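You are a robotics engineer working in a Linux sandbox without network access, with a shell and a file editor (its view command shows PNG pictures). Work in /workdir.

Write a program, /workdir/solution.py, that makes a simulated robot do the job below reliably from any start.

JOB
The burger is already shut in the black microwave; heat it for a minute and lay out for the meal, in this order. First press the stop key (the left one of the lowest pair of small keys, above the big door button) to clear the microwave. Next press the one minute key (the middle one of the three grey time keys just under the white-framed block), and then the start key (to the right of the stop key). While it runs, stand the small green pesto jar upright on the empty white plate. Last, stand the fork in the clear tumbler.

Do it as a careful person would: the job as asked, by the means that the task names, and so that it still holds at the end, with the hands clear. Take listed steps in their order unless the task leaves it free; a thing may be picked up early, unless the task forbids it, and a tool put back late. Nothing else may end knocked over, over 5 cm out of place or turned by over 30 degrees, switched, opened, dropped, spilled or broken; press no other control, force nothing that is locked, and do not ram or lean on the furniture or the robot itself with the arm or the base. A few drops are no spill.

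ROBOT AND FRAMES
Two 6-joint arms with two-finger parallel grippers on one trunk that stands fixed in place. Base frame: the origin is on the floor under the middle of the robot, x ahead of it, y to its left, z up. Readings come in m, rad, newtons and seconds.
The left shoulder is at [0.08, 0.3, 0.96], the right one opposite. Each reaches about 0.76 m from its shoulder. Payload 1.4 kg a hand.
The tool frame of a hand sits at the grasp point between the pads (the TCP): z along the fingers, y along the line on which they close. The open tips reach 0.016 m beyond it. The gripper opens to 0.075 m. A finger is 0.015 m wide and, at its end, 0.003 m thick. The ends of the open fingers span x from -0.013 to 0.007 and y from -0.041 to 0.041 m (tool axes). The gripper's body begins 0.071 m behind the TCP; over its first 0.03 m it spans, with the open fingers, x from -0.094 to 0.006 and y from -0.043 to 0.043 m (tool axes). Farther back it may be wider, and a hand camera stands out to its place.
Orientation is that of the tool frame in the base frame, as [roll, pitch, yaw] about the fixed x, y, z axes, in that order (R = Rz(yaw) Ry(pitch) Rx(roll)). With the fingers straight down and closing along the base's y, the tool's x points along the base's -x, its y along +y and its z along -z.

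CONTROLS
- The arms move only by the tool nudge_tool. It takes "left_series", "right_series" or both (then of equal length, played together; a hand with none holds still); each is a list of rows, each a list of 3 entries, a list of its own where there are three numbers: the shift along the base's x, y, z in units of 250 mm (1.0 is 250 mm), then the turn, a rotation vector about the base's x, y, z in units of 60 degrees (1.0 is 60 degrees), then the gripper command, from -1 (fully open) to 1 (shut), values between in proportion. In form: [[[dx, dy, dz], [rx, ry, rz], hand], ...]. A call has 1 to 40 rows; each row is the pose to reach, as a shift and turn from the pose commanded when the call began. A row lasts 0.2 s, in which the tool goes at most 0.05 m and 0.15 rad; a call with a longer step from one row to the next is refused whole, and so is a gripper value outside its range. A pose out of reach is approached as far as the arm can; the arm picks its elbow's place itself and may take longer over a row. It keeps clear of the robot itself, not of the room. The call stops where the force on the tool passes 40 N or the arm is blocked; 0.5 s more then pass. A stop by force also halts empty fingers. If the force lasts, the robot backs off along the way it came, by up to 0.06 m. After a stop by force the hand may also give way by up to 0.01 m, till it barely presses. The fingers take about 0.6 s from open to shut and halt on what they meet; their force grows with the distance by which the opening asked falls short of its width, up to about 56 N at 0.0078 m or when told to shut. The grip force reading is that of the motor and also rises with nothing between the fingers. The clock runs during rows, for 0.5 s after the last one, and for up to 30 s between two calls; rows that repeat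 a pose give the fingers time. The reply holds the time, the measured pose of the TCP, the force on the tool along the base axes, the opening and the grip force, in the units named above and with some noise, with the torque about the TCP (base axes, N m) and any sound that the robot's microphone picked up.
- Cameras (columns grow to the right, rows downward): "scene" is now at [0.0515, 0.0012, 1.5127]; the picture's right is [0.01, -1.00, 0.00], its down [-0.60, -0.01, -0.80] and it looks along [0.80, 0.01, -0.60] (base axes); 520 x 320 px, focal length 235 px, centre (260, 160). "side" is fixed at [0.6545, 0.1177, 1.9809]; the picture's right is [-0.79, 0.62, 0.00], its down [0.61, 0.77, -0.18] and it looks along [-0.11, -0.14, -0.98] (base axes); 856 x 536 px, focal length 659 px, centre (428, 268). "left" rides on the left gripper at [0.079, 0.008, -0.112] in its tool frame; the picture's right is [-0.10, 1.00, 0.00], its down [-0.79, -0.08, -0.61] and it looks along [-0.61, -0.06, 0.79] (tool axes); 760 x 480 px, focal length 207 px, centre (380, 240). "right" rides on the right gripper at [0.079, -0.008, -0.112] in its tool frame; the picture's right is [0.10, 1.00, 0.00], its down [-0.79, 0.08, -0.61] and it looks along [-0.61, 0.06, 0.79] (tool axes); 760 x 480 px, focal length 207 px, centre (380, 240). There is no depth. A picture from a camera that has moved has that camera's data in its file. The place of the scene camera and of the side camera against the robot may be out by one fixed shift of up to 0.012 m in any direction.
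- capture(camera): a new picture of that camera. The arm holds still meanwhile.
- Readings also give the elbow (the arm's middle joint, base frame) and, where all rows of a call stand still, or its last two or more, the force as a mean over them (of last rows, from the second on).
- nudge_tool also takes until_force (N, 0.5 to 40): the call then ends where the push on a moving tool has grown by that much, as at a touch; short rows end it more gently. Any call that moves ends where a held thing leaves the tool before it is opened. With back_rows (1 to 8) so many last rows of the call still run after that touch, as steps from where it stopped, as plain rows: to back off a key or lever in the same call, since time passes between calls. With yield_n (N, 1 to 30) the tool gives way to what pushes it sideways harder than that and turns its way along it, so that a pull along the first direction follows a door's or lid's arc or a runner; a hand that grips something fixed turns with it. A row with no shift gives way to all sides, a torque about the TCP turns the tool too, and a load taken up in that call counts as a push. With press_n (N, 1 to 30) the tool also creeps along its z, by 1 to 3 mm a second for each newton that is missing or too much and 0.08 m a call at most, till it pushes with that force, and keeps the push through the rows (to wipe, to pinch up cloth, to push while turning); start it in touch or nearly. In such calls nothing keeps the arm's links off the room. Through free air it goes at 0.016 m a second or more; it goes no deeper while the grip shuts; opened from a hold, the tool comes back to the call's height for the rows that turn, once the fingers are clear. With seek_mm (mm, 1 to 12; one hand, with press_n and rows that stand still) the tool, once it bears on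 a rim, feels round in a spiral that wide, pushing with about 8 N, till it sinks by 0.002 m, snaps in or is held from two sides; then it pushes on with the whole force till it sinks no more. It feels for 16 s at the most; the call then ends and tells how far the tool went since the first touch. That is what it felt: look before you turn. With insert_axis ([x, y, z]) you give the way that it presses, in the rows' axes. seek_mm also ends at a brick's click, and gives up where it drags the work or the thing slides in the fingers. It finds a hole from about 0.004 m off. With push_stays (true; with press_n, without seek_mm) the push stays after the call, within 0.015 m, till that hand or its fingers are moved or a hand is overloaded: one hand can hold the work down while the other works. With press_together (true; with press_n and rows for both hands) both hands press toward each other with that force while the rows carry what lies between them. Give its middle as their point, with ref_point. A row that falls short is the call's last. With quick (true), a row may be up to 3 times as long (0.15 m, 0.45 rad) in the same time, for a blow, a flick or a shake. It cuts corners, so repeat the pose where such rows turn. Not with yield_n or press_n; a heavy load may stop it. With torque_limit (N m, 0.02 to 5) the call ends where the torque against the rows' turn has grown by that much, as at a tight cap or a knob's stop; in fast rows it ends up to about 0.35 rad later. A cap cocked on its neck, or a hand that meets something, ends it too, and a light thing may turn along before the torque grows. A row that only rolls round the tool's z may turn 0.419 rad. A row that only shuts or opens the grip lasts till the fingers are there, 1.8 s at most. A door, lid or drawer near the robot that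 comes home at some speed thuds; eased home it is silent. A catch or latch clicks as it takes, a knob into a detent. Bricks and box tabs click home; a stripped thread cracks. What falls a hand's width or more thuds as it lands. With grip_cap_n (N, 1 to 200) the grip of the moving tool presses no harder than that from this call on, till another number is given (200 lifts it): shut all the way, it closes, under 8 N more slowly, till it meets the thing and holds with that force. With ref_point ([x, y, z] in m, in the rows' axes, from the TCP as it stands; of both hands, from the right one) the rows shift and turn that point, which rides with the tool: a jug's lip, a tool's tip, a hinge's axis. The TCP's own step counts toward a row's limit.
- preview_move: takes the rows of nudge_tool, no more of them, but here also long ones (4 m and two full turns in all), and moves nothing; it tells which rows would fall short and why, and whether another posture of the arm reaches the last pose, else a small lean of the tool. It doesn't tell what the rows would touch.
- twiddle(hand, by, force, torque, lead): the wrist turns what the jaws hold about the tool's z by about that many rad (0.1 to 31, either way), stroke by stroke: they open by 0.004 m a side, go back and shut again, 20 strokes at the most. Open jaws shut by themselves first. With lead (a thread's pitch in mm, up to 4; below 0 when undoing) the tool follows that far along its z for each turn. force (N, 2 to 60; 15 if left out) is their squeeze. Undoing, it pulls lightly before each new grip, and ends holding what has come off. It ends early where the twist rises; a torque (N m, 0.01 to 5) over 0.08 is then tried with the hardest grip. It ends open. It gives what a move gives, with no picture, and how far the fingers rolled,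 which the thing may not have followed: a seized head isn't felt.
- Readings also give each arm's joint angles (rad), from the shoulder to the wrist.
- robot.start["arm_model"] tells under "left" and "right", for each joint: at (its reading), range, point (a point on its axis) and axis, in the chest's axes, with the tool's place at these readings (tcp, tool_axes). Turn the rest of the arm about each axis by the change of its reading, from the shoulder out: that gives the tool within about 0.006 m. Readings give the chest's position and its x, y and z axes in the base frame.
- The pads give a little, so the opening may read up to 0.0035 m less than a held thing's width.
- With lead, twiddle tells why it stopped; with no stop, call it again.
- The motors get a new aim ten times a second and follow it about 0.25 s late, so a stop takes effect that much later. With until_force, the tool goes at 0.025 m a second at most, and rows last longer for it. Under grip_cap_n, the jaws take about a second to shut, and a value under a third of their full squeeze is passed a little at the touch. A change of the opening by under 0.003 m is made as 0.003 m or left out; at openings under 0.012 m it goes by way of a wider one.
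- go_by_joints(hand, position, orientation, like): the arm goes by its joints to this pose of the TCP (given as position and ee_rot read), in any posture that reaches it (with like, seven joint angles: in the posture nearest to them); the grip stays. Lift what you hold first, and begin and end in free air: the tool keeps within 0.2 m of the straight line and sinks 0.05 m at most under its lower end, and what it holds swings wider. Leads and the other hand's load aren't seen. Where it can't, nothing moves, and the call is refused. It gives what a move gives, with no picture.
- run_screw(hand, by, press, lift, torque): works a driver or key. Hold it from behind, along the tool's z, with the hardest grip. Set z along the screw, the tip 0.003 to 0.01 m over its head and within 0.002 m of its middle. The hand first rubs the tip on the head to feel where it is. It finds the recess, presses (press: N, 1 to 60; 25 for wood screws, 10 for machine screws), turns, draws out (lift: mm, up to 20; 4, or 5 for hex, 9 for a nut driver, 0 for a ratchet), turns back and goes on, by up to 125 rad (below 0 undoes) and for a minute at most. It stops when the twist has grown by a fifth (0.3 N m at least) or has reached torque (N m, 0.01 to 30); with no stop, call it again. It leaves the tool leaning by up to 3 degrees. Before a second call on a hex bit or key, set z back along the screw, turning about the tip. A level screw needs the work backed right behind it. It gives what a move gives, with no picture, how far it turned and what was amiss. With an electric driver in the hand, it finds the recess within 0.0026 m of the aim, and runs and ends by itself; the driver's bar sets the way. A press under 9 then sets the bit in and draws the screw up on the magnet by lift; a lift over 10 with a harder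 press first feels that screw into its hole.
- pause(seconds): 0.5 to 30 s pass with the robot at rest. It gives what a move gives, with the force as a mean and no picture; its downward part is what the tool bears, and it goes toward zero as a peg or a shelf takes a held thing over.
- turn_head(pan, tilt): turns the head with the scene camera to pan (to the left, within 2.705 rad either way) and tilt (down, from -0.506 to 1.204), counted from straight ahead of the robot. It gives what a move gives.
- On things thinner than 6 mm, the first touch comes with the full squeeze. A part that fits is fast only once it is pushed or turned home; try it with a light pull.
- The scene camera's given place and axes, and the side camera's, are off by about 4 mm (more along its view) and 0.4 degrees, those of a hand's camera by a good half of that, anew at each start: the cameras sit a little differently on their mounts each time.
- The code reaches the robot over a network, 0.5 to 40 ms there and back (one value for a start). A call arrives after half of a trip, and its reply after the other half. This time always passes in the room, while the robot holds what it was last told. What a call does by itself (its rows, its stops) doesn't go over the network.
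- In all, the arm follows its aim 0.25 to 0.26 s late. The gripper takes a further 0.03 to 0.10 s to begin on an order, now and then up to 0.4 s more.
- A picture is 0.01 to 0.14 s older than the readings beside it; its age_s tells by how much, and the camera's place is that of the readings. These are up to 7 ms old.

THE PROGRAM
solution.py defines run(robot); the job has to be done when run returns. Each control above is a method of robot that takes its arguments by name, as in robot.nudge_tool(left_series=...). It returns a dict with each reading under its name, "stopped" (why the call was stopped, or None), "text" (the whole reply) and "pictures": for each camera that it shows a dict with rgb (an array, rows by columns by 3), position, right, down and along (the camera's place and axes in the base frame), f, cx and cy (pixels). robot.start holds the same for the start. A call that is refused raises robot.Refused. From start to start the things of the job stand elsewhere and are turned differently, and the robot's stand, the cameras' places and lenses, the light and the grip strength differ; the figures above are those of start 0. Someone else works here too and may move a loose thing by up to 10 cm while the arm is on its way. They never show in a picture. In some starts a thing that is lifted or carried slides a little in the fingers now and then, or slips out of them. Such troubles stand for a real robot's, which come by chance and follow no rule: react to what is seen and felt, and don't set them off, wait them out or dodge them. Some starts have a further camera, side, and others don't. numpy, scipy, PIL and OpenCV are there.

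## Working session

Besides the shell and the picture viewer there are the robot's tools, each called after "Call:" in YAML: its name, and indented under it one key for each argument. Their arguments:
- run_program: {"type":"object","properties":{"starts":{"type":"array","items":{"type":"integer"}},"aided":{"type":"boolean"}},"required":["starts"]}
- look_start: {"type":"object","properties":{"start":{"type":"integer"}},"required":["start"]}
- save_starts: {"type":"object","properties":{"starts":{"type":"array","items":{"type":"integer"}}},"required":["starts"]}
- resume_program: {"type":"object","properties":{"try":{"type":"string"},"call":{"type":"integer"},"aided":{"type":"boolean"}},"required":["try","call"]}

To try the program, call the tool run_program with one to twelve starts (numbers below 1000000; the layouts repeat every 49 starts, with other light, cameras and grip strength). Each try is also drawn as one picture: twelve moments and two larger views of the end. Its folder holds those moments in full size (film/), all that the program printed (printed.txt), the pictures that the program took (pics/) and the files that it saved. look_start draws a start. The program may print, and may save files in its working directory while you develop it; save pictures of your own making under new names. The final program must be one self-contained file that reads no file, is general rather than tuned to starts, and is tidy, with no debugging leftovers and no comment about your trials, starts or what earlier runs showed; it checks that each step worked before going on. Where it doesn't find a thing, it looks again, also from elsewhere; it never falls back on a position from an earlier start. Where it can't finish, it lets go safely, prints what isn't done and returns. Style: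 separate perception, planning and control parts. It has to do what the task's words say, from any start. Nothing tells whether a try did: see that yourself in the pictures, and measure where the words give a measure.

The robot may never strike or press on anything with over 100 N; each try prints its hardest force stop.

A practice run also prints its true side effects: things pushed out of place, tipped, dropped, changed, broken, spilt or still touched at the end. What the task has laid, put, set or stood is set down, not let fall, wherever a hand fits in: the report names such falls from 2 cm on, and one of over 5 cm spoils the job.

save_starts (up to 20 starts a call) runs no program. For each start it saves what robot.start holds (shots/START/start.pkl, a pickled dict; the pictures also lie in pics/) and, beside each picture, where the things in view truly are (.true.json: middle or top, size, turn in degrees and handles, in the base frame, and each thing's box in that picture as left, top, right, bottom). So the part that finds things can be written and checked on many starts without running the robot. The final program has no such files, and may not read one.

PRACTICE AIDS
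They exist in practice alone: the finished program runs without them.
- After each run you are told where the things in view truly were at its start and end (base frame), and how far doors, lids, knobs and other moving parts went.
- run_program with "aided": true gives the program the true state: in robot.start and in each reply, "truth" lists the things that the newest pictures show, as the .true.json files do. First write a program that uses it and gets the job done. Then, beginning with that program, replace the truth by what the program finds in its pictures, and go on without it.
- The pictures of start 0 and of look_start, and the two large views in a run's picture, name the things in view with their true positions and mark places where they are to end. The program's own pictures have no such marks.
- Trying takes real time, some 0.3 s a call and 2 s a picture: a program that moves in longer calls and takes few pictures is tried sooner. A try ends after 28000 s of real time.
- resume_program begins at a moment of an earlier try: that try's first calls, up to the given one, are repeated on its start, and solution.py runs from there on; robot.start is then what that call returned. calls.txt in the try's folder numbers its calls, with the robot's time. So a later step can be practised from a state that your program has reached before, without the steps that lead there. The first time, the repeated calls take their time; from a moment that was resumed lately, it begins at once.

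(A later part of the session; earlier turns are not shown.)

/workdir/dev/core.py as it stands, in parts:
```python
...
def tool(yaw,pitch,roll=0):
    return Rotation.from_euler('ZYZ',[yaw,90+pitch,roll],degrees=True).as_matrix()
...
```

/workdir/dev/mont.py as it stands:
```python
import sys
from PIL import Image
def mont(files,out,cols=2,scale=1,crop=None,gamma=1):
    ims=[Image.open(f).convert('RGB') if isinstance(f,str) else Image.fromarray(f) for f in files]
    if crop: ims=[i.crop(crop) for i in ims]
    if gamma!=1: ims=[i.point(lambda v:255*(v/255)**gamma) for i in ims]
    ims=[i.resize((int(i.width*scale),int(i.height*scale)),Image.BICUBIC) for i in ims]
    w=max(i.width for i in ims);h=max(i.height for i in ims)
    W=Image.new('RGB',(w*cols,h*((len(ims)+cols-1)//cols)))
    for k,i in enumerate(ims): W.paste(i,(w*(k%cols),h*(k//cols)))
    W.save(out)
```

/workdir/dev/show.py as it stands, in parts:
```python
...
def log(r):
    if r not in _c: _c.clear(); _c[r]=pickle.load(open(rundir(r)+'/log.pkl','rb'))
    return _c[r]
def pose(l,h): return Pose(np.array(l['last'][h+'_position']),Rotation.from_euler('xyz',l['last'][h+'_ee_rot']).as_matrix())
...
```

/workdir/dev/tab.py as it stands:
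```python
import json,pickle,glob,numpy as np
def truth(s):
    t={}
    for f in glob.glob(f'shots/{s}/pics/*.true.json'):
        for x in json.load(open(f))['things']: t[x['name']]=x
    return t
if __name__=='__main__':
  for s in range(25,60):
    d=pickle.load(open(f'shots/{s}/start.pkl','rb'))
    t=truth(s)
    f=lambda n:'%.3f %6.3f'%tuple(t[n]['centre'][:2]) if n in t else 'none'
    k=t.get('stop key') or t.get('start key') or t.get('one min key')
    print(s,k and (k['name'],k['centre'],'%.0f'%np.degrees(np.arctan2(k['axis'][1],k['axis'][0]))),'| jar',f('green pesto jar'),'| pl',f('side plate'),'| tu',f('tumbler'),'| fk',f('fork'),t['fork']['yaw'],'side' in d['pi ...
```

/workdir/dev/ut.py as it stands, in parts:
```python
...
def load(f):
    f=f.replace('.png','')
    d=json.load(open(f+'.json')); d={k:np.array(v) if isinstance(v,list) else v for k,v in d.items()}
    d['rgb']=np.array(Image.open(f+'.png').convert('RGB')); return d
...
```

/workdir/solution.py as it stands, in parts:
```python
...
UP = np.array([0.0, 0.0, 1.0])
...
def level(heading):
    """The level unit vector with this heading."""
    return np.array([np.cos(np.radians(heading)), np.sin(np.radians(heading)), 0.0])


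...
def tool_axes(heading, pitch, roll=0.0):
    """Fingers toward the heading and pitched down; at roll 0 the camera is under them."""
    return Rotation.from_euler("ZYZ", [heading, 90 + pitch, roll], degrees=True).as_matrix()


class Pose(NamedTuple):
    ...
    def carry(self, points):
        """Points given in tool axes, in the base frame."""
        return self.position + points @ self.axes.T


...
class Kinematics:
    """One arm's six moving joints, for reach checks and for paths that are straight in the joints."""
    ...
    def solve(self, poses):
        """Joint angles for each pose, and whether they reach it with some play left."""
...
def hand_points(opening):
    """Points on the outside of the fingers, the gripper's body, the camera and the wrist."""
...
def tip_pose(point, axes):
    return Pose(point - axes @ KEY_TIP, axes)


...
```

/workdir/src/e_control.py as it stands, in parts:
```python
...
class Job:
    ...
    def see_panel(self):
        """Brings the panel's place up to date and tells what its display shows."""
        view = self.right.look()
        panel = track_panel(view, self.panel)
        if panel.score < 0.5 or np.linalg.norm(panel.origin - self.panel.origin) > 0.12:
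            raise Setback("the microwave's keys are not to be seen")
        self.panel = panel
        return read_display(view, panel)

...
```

```bash
cd /workdir && sed -n '/face_panel\/travel/,$p' runs/010_start18/log.txt | sed 's/start_microwave\/press//; s/track_panel//' | cut -c1-130 | paste - - | cut -c1-170 | head -42
```

```text
9.9 face_panel/travel R n14 d(351.4 -61.6 -97.9) p(646.8 -390.9 1101.6) F(-8 0 -2) w0	   #6  0.92 tip(24.7 -34.8 -127.7) '1756'
12.6  R n5 d(103.8 21.6 -97.0) p(753.6 -368.5 1014.5) F(-13 0 -1) w0	   #7  0.91 tip(-28.0 52.2 -32.4) '1756'
14.9  R n3 d(14.5 -10.5 -14.1) p(767.4 -378.9 998.6) F(-12 1 0) w0	   #8  0.91 tip(-23.8 68.3 -16.8) '1756'
15.9  R n1 d(7.0 -5.2 0.1) p(773.7 -384.4 997.9) F(-11 1 -1) w0	   #9  0.89 tip(-20.3 69.6 -9.5) '1756'
16.9  R n1 d(4.3 -1.2 1.2) p(779.3 -385.2 1000.9) F(-3 -0 -0) w0	   #10  0.78 tip(-20.8 66.8 -3.8) '1756'
17.9  R n1 d(1.6 -0.6 -0.8) p(781.0 -385.2 999.2) F(-12 1 -1) w0	   #11  0.77 tip(-21.4 68.2 -2.3) '1756'
18.9  R n1 d(1.2 -0.4 0.1) p(782.7 -385.5 999.5) F(-9 0 -1) w0	   #12  0.77 tip(-21.6 67.9 -0.4) '1756'
19.8  R n1 d(1.2 -0.4 0.1) p(783.0 -385.5 998.1) F(-10 1 -0) w0	   #13  0.77 tip(-21.8 69.5 -0.3) '1756'
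20.8  R n1 d(1.2 -0.4 0.1) p(784.0 -385.7 995.5) F(-11 2 -0) w0 heard: click	21.7  R n2 d(-38.4 11.0 13.7) p(748.8 -379.8 997.6) F(12 -0 -0) w0
   #14  0.95 tip(-14.2 71.3 -34.5) '1756'	23.1  R n3 d(-9.5 -17.5 63.1) p(735.1 -394.3 1074.7) F(-10 2 -2) w0
   #15  0.94 tip(0.5 -7.4 -43.4) '1756'	24.5  R n3 d(21.0 -5.5 -3.6) p(756.9 -398.7 1071.9) F(-13 1 -3) w0
   #16  0.95 tip(-1.9 -4.2 -21.7) '1756'	25.6  R n2 d(9.8 -4.5 -1.5) p(766.8 -403.9 1071.3) F(-10 2 -2) w0
   #17  0.95 tip(0.5 -3.2 -11.2) '1756'	26.6  R n1 d(5.3 -1.0 -0.8) p(773.4 -404.5 1070.3) F(-14 1 -4) w0
   #18  0.94 tip(-0.7 -1.9 -5.2) '1756'	27.6  R n1 d(2.2 -1.0 0.1) p(775.5 -405.3 1070.6) F(-11 2 -3) w0
   #19  0.94 tip(-0.7 -2.0 -3.3) '1756'	28.6  R n1 d(1.2 -0.7 0.0) p(777.0 -406.5 1070.7) F(-8 0 -2) w0
   #20  0.95 tip(0.5 -2.0 -1.9) '1756'	29.6  R n1 d(1.2 -0.4 0.1) p(778.3 -406.7 1070.4) F(-11 2 -3) w0
   #21  0.94 tip(0.2 -1.5 -1.1) '1756'	30.5  R n1 d(1.2 -0.4 0.1) p(778.7 -406.8 1070.9) F(-10 0 -2) w0
   #22  0.94 tip(0.1 -1.9 -0.9) '1756'	31.6  R n1 d(1.2 -0.4 0.1) p(779.8 -407.0 1070.0) F(-11 1 -2) w0
   #23  0.93 tip(0.2 -0.5 -0.8) '1756'	32.5  R n1 d(1.2 -0.4 0.1) p(781.6 -407.7 1066.5) F(-11 1 -2) w0
   #24  0.95 tip(0.5 4.7 -0.6) '1756'	33.7  R n2 d(-38.4 11.1 13.5) p(745.0 -401.0 1067.9) F(13 -1 4) w0
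34.6  R n2 d(2.9 0.5 -6.6) p(744.5 -398.3 1088.3) F(-7 0 -0) w0	   #25  0.96 tip(4.0 -37.7 -31.0) ' 100'
37.2  R n4 d(16.8 0.2 -31.7) p(760.9 -399.4 1042.3) F(-8 0 -0) w0	   #26  0.95 tip(0.8 25.8 -17.3) ' 100'
39.7  R n3 d(6.5 -2.1 25.4) p(769.4 -400.3 1070.4) F(-17 2 -4) w0	   #27  0.95 tip(-0.8 -2.4 -9.1) ' 100'
40.8  R n1 d(4.0 -1.9 -0.2) p(773.2 -400.9 1069.7) F(-10 0 -4) w0	   #28  0.95 tip(-1.6 -1.4 -5.9) ' 100'
41.8  R n1 d(2.3 -1.5 0.4) p(775.3 -402.4 1071.7) F(-10 1 -2) w0	   #29  0.94 tip(-2.0 -3.0 -4.0) ' 100'
42.8  R n1 d(1.4 -1.4 -0.5) p(776.8 -403.3 1070.8) F(-11 2 -2) w0	   #30  0.95 tip(-1.9 -2.1 -2.9) ' 100'
43.9  R n1 d(1.0 -1.3 -0.0) p(778.2 -404.2 1071.6) F(-13 1 -3) w0	   #31  0.94 tip(-1.9 -2.8 -2.2) ' 100'
44.9  R n1 d(1.2 -0.4 0.1) p(778.5 -404.4 1071.4) F(-15 2 -3) w0	   #32  0.94 tip(-1.8 -2.8 -2.1) ' 100'
46.0  R n1 d(1.2 -0.4 0.1) p(780.3 -404.7 1070.6) F(-14 2 -4) w0	   #33  0.93 tip(-2.0 -1.1 -1.3) ' 100'
47.0  R n1 d(1.2 -0.4 0.1) p(781.4 -404.7 1069.9) F(-12 2 -2) w0	   #34  0.94 tip(-2.0 0.8 -1.5) ' 100'
48.2  R n1 d(1.2 -0.4 0.1) p(784.3 -405.7 1057.1) F(-8 2 -1) w0	   #35  0.90 tip(-0.8 15.0 -3.8) ' 100'
49.4  R n2 d(-38.4 11.0 13.6) p(747.6 -398.8 1068.7) F(12 -2 4) w0	50.3  R n2 d(5.9 -1.9 -6.5) p(749.6 -396.6 1090.1) F(1 -0 3) w0
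   #36  0.95 tip(0.8 -66.2 -25.3) ' 100'	53.4  R n6 d(11.0 -1.0 -58.2) p(760.8 -399.8 1022.9) F(-10 2 1) w0
   #37  0.96 tip(-1.5 43.7 -17.5) ' 100'	56.1  R n5 d(4.9 -4.5 41.4) p(766.5 -401.8 1061.1) F(-16 1 -4) w0
   #38  0.95 tip(-1.4 7.0 -11.6) ' 100'	57.1  R n1 d(4.4 -3.0 8.3) p(770.9 -405.7 1069.0) F(-2 1 -1) w0
   #39  0.96 tip(1.2 -0.2 -6.8) ' 100'	58.2  R n1 d(3.1 -0.3 1.1) p(773.6 -406.0 1070.5) F(-17 2 -4) w0
   #40  0.96 tip(0.6 -2.4 -4.7) ' 100'	59.2  R n1 d(2.1 -0.3 -0.1) p(775.6 -406.4 1070.3) F(-11 2 -2) w0
   #41  0.95 tip(0.7 -1.5 -3.0) ' 100'	60.3  R n1 d(1.3 -0.0 0.3) p(777.1 -406.4 1071.4) F(-9 1 -2) w0
   #42  0.94 tip(0.1 -2.5 -1.9) ' 100'	61.3  R n1 d(1.2 -0.4 0.1) p(778.3 -406.7 1071.0) F(-10 2 -2) w0
   #43  0.94 tip(0.2 -1.9 -1.0) ' 100'	62.4  R n1 d(1.2 -0.4 0.1) p(779.4 -406.8 1070.2) F(-12 2 -3) w0
   #44  0.94 tip(0.1 -1.0 -0.8) ' 100'	63.4  R n1 d(1.2 -0.4 0.1) p(780.8 -407.1 1071.0) F(-14 1 -3) w0
   #45  0.95 tip(0.3 -1.1 -1.2) ' 100'	64.6  R n1 d(1.2 -0.4 0.1) p(782.3 -407.4 1073.7) F(-3 1 0) w0
```

```bash
cd /workdir/dev && python - <<'E'
from show import *
L=log('10:18')
for i in (14,15,22,23,24,25,26,27,34,35,36,37,38):
    l=L[i]; P=pose(l,'right'); print(i,(1000*P.position).round(1),(1000*(np.array(l['pic']['position'])-P.position)@P.axes).round(1),np.round(l['last']['right_ee_rot'],3),l['pic'].get('age_s'),np.round(l['last']['right_joint angles'],3))
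E
python show.py 3 0.55 10:18 23 24 25 26 35 36
```

```text
14 [ 748.8 -379.8  997.6] [  80.    -8.3 -112. ] [ 1.934 -0.075  0.987] 0.018 [-0.065  0.853  0.     1.162 -0.038  2.03   1.84 ]
15 [ 735.1 -394.3 1074.7] [  79.5   -8.2 -112.3] [ 1.907 -0.091  0.984] 0.025 [-0.093  0.742  0.     1.077  0.124  2.005  1.829]
22 [ 778.7 -406.8 1070.9] [  79.4   -8.2 -112.4] [ 1.906 -0.091  0.984] 0.041 [-0.108  1.054  0.     0.527  0.358  1.991  1.824]
23 [ 779.8 -407.  1070. ] [  79.5   -8.1 -112.4] [ 1.909 -0.091  0.984] 0.027 [-0.108  1.072  0.     0.49   0.379  1.991  1.824]
24 [ 781.6 -407.7 1066.5] [  79.3   -9.  -112. ] [ 1.915 -0.087  0.984] 0.023 [-0.108  1.103  0.     0.44   0.405  1.99   1.822]
25 [ 744.5 -398.3 1088.3] [  79.8   -6.8 -112.6] [ 1.89  -0.098  0.991] 0.048 [-0.099  0.787  0.     0.963  0.169  1.995  1.822]
26 [ 760.9 -399.4 1042.3] [  79.6   -8.3 -112.4] [ 1.923 -0.08   0.988] 0.045 [-0.099  0.894  0.     0.923  0.141  1.995  1.824]
27 [ 769.4 -400.3 1070.4] [  79.4   -8.4 -112.4] [ 1.91  -0.087  0.99 ] 0.018 [-0.099  0.956  0.     0.71   0.276  1.995  1.824]
34 [ 781.4 -404.7 1069.9] [  79.5   -7.7 -112.4] [ 1.909 -0.087  0.986] 0.037 [-0.103  1.096  0.     0.447  0.401  1.995  1.822]
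35 [ 784.3 -405.7 1057.1] [  79.4   -8.2 -112.5] [ 1.932 -0.077  0.983] 0.047 [-0.105  1.166  0.     0.333  0.468  1.993  1.822]
36 [ 749.6 -396.6 1090.1] [  79.4   -7.8 -112.4] [ 1.89  -0.098  0.993] 0.025 [-0.096  0.817  0.     0.906  0.201  1.995  1.822]
37 [ 760.8 -399.8 1022.9] [  79.5   -8.7 -112.3] [ 1.913 -0.085  0.988] 0.043 [-0.099  0.894  0.     1.011  0.04   1.995  1.822]
38 [ 766.5 -401.8 1061.1] [  79.7   -8.2 -112.5] [ 1.908 -0.089  0.988] 0.034 [-0.101  0.925  0.     0.806  0.208  1.995  1.822]
```

View /workdir/m1.png

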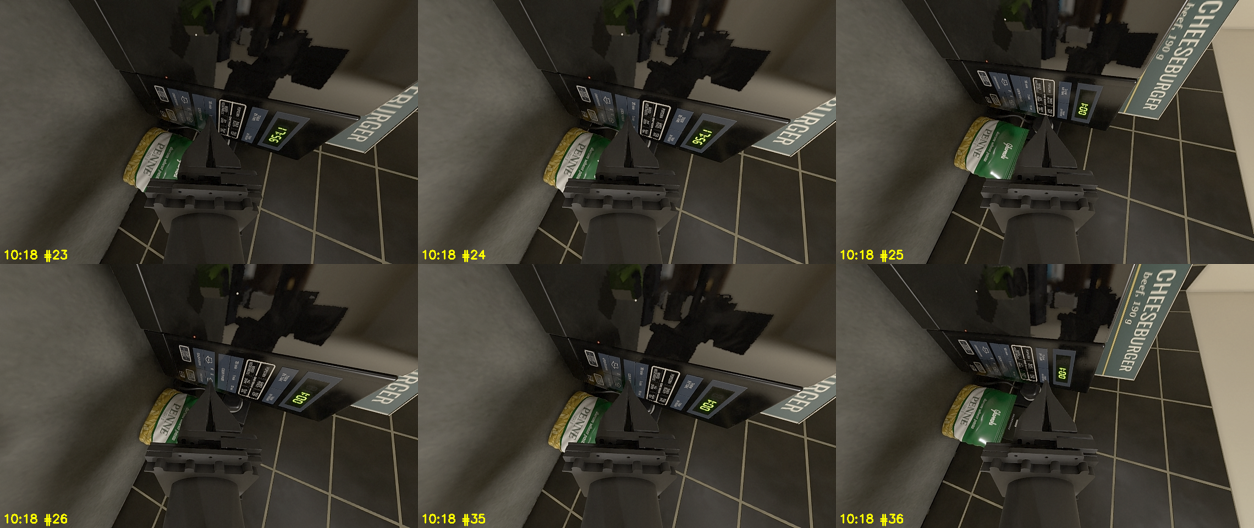

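```bash
cd /workdir && python - <<'E'
import sys,pickle; sys.path[:0]=['/workdir','/workdir/dev']
from solution import *
from tab import truth
d=pickle.load(open('shots/18/start.pkl','rb')); K=Kinematics(d,'right')
print(K.points.round(3)); print(K.tool.position)
T=truth(0); print({k:(T[k]['centre'],T[k]['size'],T[k].get('yaw')) for k in T if 'pasta' in k or 'switch' in k})
import collections
print(collections.Counter(tuple(truth(s).get('one min key',{}).get('centre',[0]))for s in range(60)))
keys={'stop':(0.804,-0.389,0.976),'min':(0.798,-0.409,1.046),'start':(0.793,-0.427,0.977)}
bag=np.array([0.714,-0.509,0.962]); sz=np.array(T['pasta bag']['size'])
for k,p in keys.items():
    print(k)
    for roll in (95,75,115,180,0,-90):
      o=f' r{roll}: '
      for h in (-32,-24,-16,-8):
        for pit in (20,12,4):
            P=tip_pose(np.array(p)-0.012*UP*0,tool_axes(h,pit,roll)); a,ok=K.solve([P]); pts=P.carry(hand_points(0))
            cb=(np.abs(pts-bag)-sz/2).max(axis=1).min(); cz=pts[:,2].min()-.9; cm=-((pts[12:]-p)@level(-16))[np.r_[12:len(pts)-12]].max()
            if min(cb,cz)>0.008: o+='h%d p%d e%.2f(%.0f,%.0f) '%(h,pit,a[0,2],1000*cb,1000*cz)
      print(o)
E
```

```text
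[[ 0.06  -0.3    0.919]
 [ 0.08  -0.3    0.96 ]
 [ 0.116 -0.3    1.222]
 [ 0.349 -0.298  1.125]
 [ 0.389 -0.298  1.051]
 [ 0.35  -0.299  1.016]]
[ 0.3069 -0.3003  0.8846]
{'pasta bag': ([0.714, -0.409, 0.962], [0.125, 0.068, 0.125], -180.0)}
Counter({(0.798, -0.309, 1.046): 33, (0.798, -0.409, 1.046): 8, (0,): 5, (0.748, -0.309, 1.046): 4, (0.748, -0.359, 1.046): 4, (0.748, -0.409, 1.046): 4, (0.798, -0.359, 1.046): 2})
stop
 r95: h-32 p20 e0.80(39,58) h-32 p12 e0.98(43,44) h-32 p4 e1.07(47,31) h-24 p20 e0.86(24,58) h-24 p12 e1.03(27,44) h-24 p4 e1.11(30,31) h-16 p20 e0.85(14,58) h-16 p12 e1.02(12,44) h-16 p4 e1.10(14,31) 
 r75: h-32 p20 e0.66(45,66) h-32 p12 e0.92(45,53) h-32 p4 e1.04(45,40) h-24 p20 e0.73(27,66) h-24 p12 e0.97(27,53) h-24 p4 e1.08(27,40) h-16 p20 e0.73(10,66) h-16 p12 e0.96(11,53) h-16 p4 e1.08(11,40) 
 r115: h-32 p20 e0.87(41,31) h-32 p12 e1.01(42,16) h-24 p20 e0.94(24,31) h-24 p12 e1.06(25,16) h-16 p12 e1.07(9,16) 
 r180: h-32 p20 e0.72(83,16) h-24 p20 e0.93(80,16) h-16 p20 e1.04(67,16) h-8 p20 e1.10(55,16) 
 r0: h-32 p20 e0.17(76,28) h-32 p12 e0.34(83,9) h-24 p20 e0.09(72,28) h-24 p12 e0.53(73,9) h-16 p20 e0.49(61,28) h-16 p12 e0.68(64,9) h-8 p20 e0.40(52,28) h-8 p12 e0.73(54,9) 
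 r-90: h-32 p20 e0.10(61,66) h-32 p12 e0.61(64,52) h-32 p4 e0.11(67,39) h-24 p20 e0.53(42,66) h-24 p12 e0.47(45,52) h-24 p4 e0.67(47,39) h-16 p20 e0.46(24,66) h-16 p12 e0.78(26,52) h-16 p4 e0.90(28,39) h-8 p20 e0.71(9,66) h-8 p12 e0.93(9,52) h-8 p4 e1.02(10,39) 
min
 r95: h-32 p20 e0.52(41,128) h-32 p12 e0.86(32,114) h-32 p4 e1.01(31,101) h-24 p20 e0.61(23,128) h-24 p12 e0.91(21,114) h-24 p4 e1.05(19,101) 
 r75: h-32 p20 e0.32(36,136) h-32 p12 e0.75(25,123) h-32 p4 e0.96(25,110) h-24 p20 e0.24(36,136) h-24 p12 e0.81(23,123) h-24 p4 e1.00(11,110) h-16 p20 e0.24(27,136) h-16 p12 e0.79(23,123) h-16 p4 e0.98(11,110) h-8 p20 e0.40(27,136) h-8 p12 e0.70(15,123) h-8 p4 e0.92(8,110) 
 r115: h-32 p20 e0.68(43,101) h-32 p12 e0.92(38,86) h-32 p4 e1.04(26,73) h-24 p20 e0.76(26,101) h-24 p12 e0.97(25,86) h-24 p4 e1.08(23,73) h-16 p20 e0.75(13,101) h-16 p12 e0.97(8,86) h-8 p20 e0.67(13,101) 
 r180: h-32 p20 e0.62(63,86) h-32 p12 e0.79(63,70) h-32 p4 e0.81(63,56) h-24 p20 e0.85(60,86) h-24 p12 e0.96(61,70) h-24 p4 e0.97(62,56) h-16 p20 e0.97(50,86) h-16 p12 e1.06(48,70) h-16 p4 e1.07(49,56) h-8 p20 e1.03(36,86) h-8 p12 e1.11(36,70) h-8 p4 e1.12(36,56) 
 r0: h-32 p20 e0.10(62,98) h-32 p12 e0.10(63,79) h-32 p4 e0.38(63,61) h-24 p20 e0.10(61,98) h-24 p12 e0.43(62,79) h-24 p4 e0.67(61,61) h-16 p20 e0.10(48,98) h-16 p12 e0.25(48,79) h-16 p4 e0.77(49,61) h-8 p20 e0.10(48,98) h-8 p12 e0.24(36,79) h-8 p4 e0.80(36,61) 
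 r-90: h-32 p20 e0.10(48,136) h-32 p12 e0.12(49,122) h-32 p4 e0.06(48,109) h-24 p20 e0.12(42,136) h-24 p12 e0.18(28,122) h-24 p4 e0.61(28,109) h-16 p20 e0.46(42,136) h-16 p12 e0.63(26,122) h-16 p4 e0.84(10,109) h-8 p20 e0.26(42,136) h-8 p12 e0.80(26,122) h-8 p4 e0.97(10,109) 
start
 r95: h-32 p20 e0.89(12,59) h-32 p4 e1.14(9,32) 
 r75: 
 r115: 
 r180: h-32 p20 e0.88(45,17) h-24 p20 e1.03(42,17) h-16 p20 e1.12(29,17) h-8 p20 e1.16(17,17) 
 r0: h-32 p20 e0.09(44,29) h-32 p12 e0.49(45,10) h-24 p20 e0.43(38,29) h-24 p12 e0.70(38,10) h-16 p20 e0.30(27,29) h-16 p12 e0.79(29,10) h-8 p20 e0.24(15,29) h-8 p12 e0.80(16,10) 
 r-90: h-32 p20 e0.04(23,67) h-32 p12 e0.24(26,53) h-32 p4 e0.54(29,40) h-24 p20 e0.24(10,67) h-24 p4 e0.85(9,40) 
```

```bash
cd /workdir/dev && python show.py 3 0.62 10:4 51m 52m 53m 54 55m 56 57 58 59
```

```text
(no output)
```

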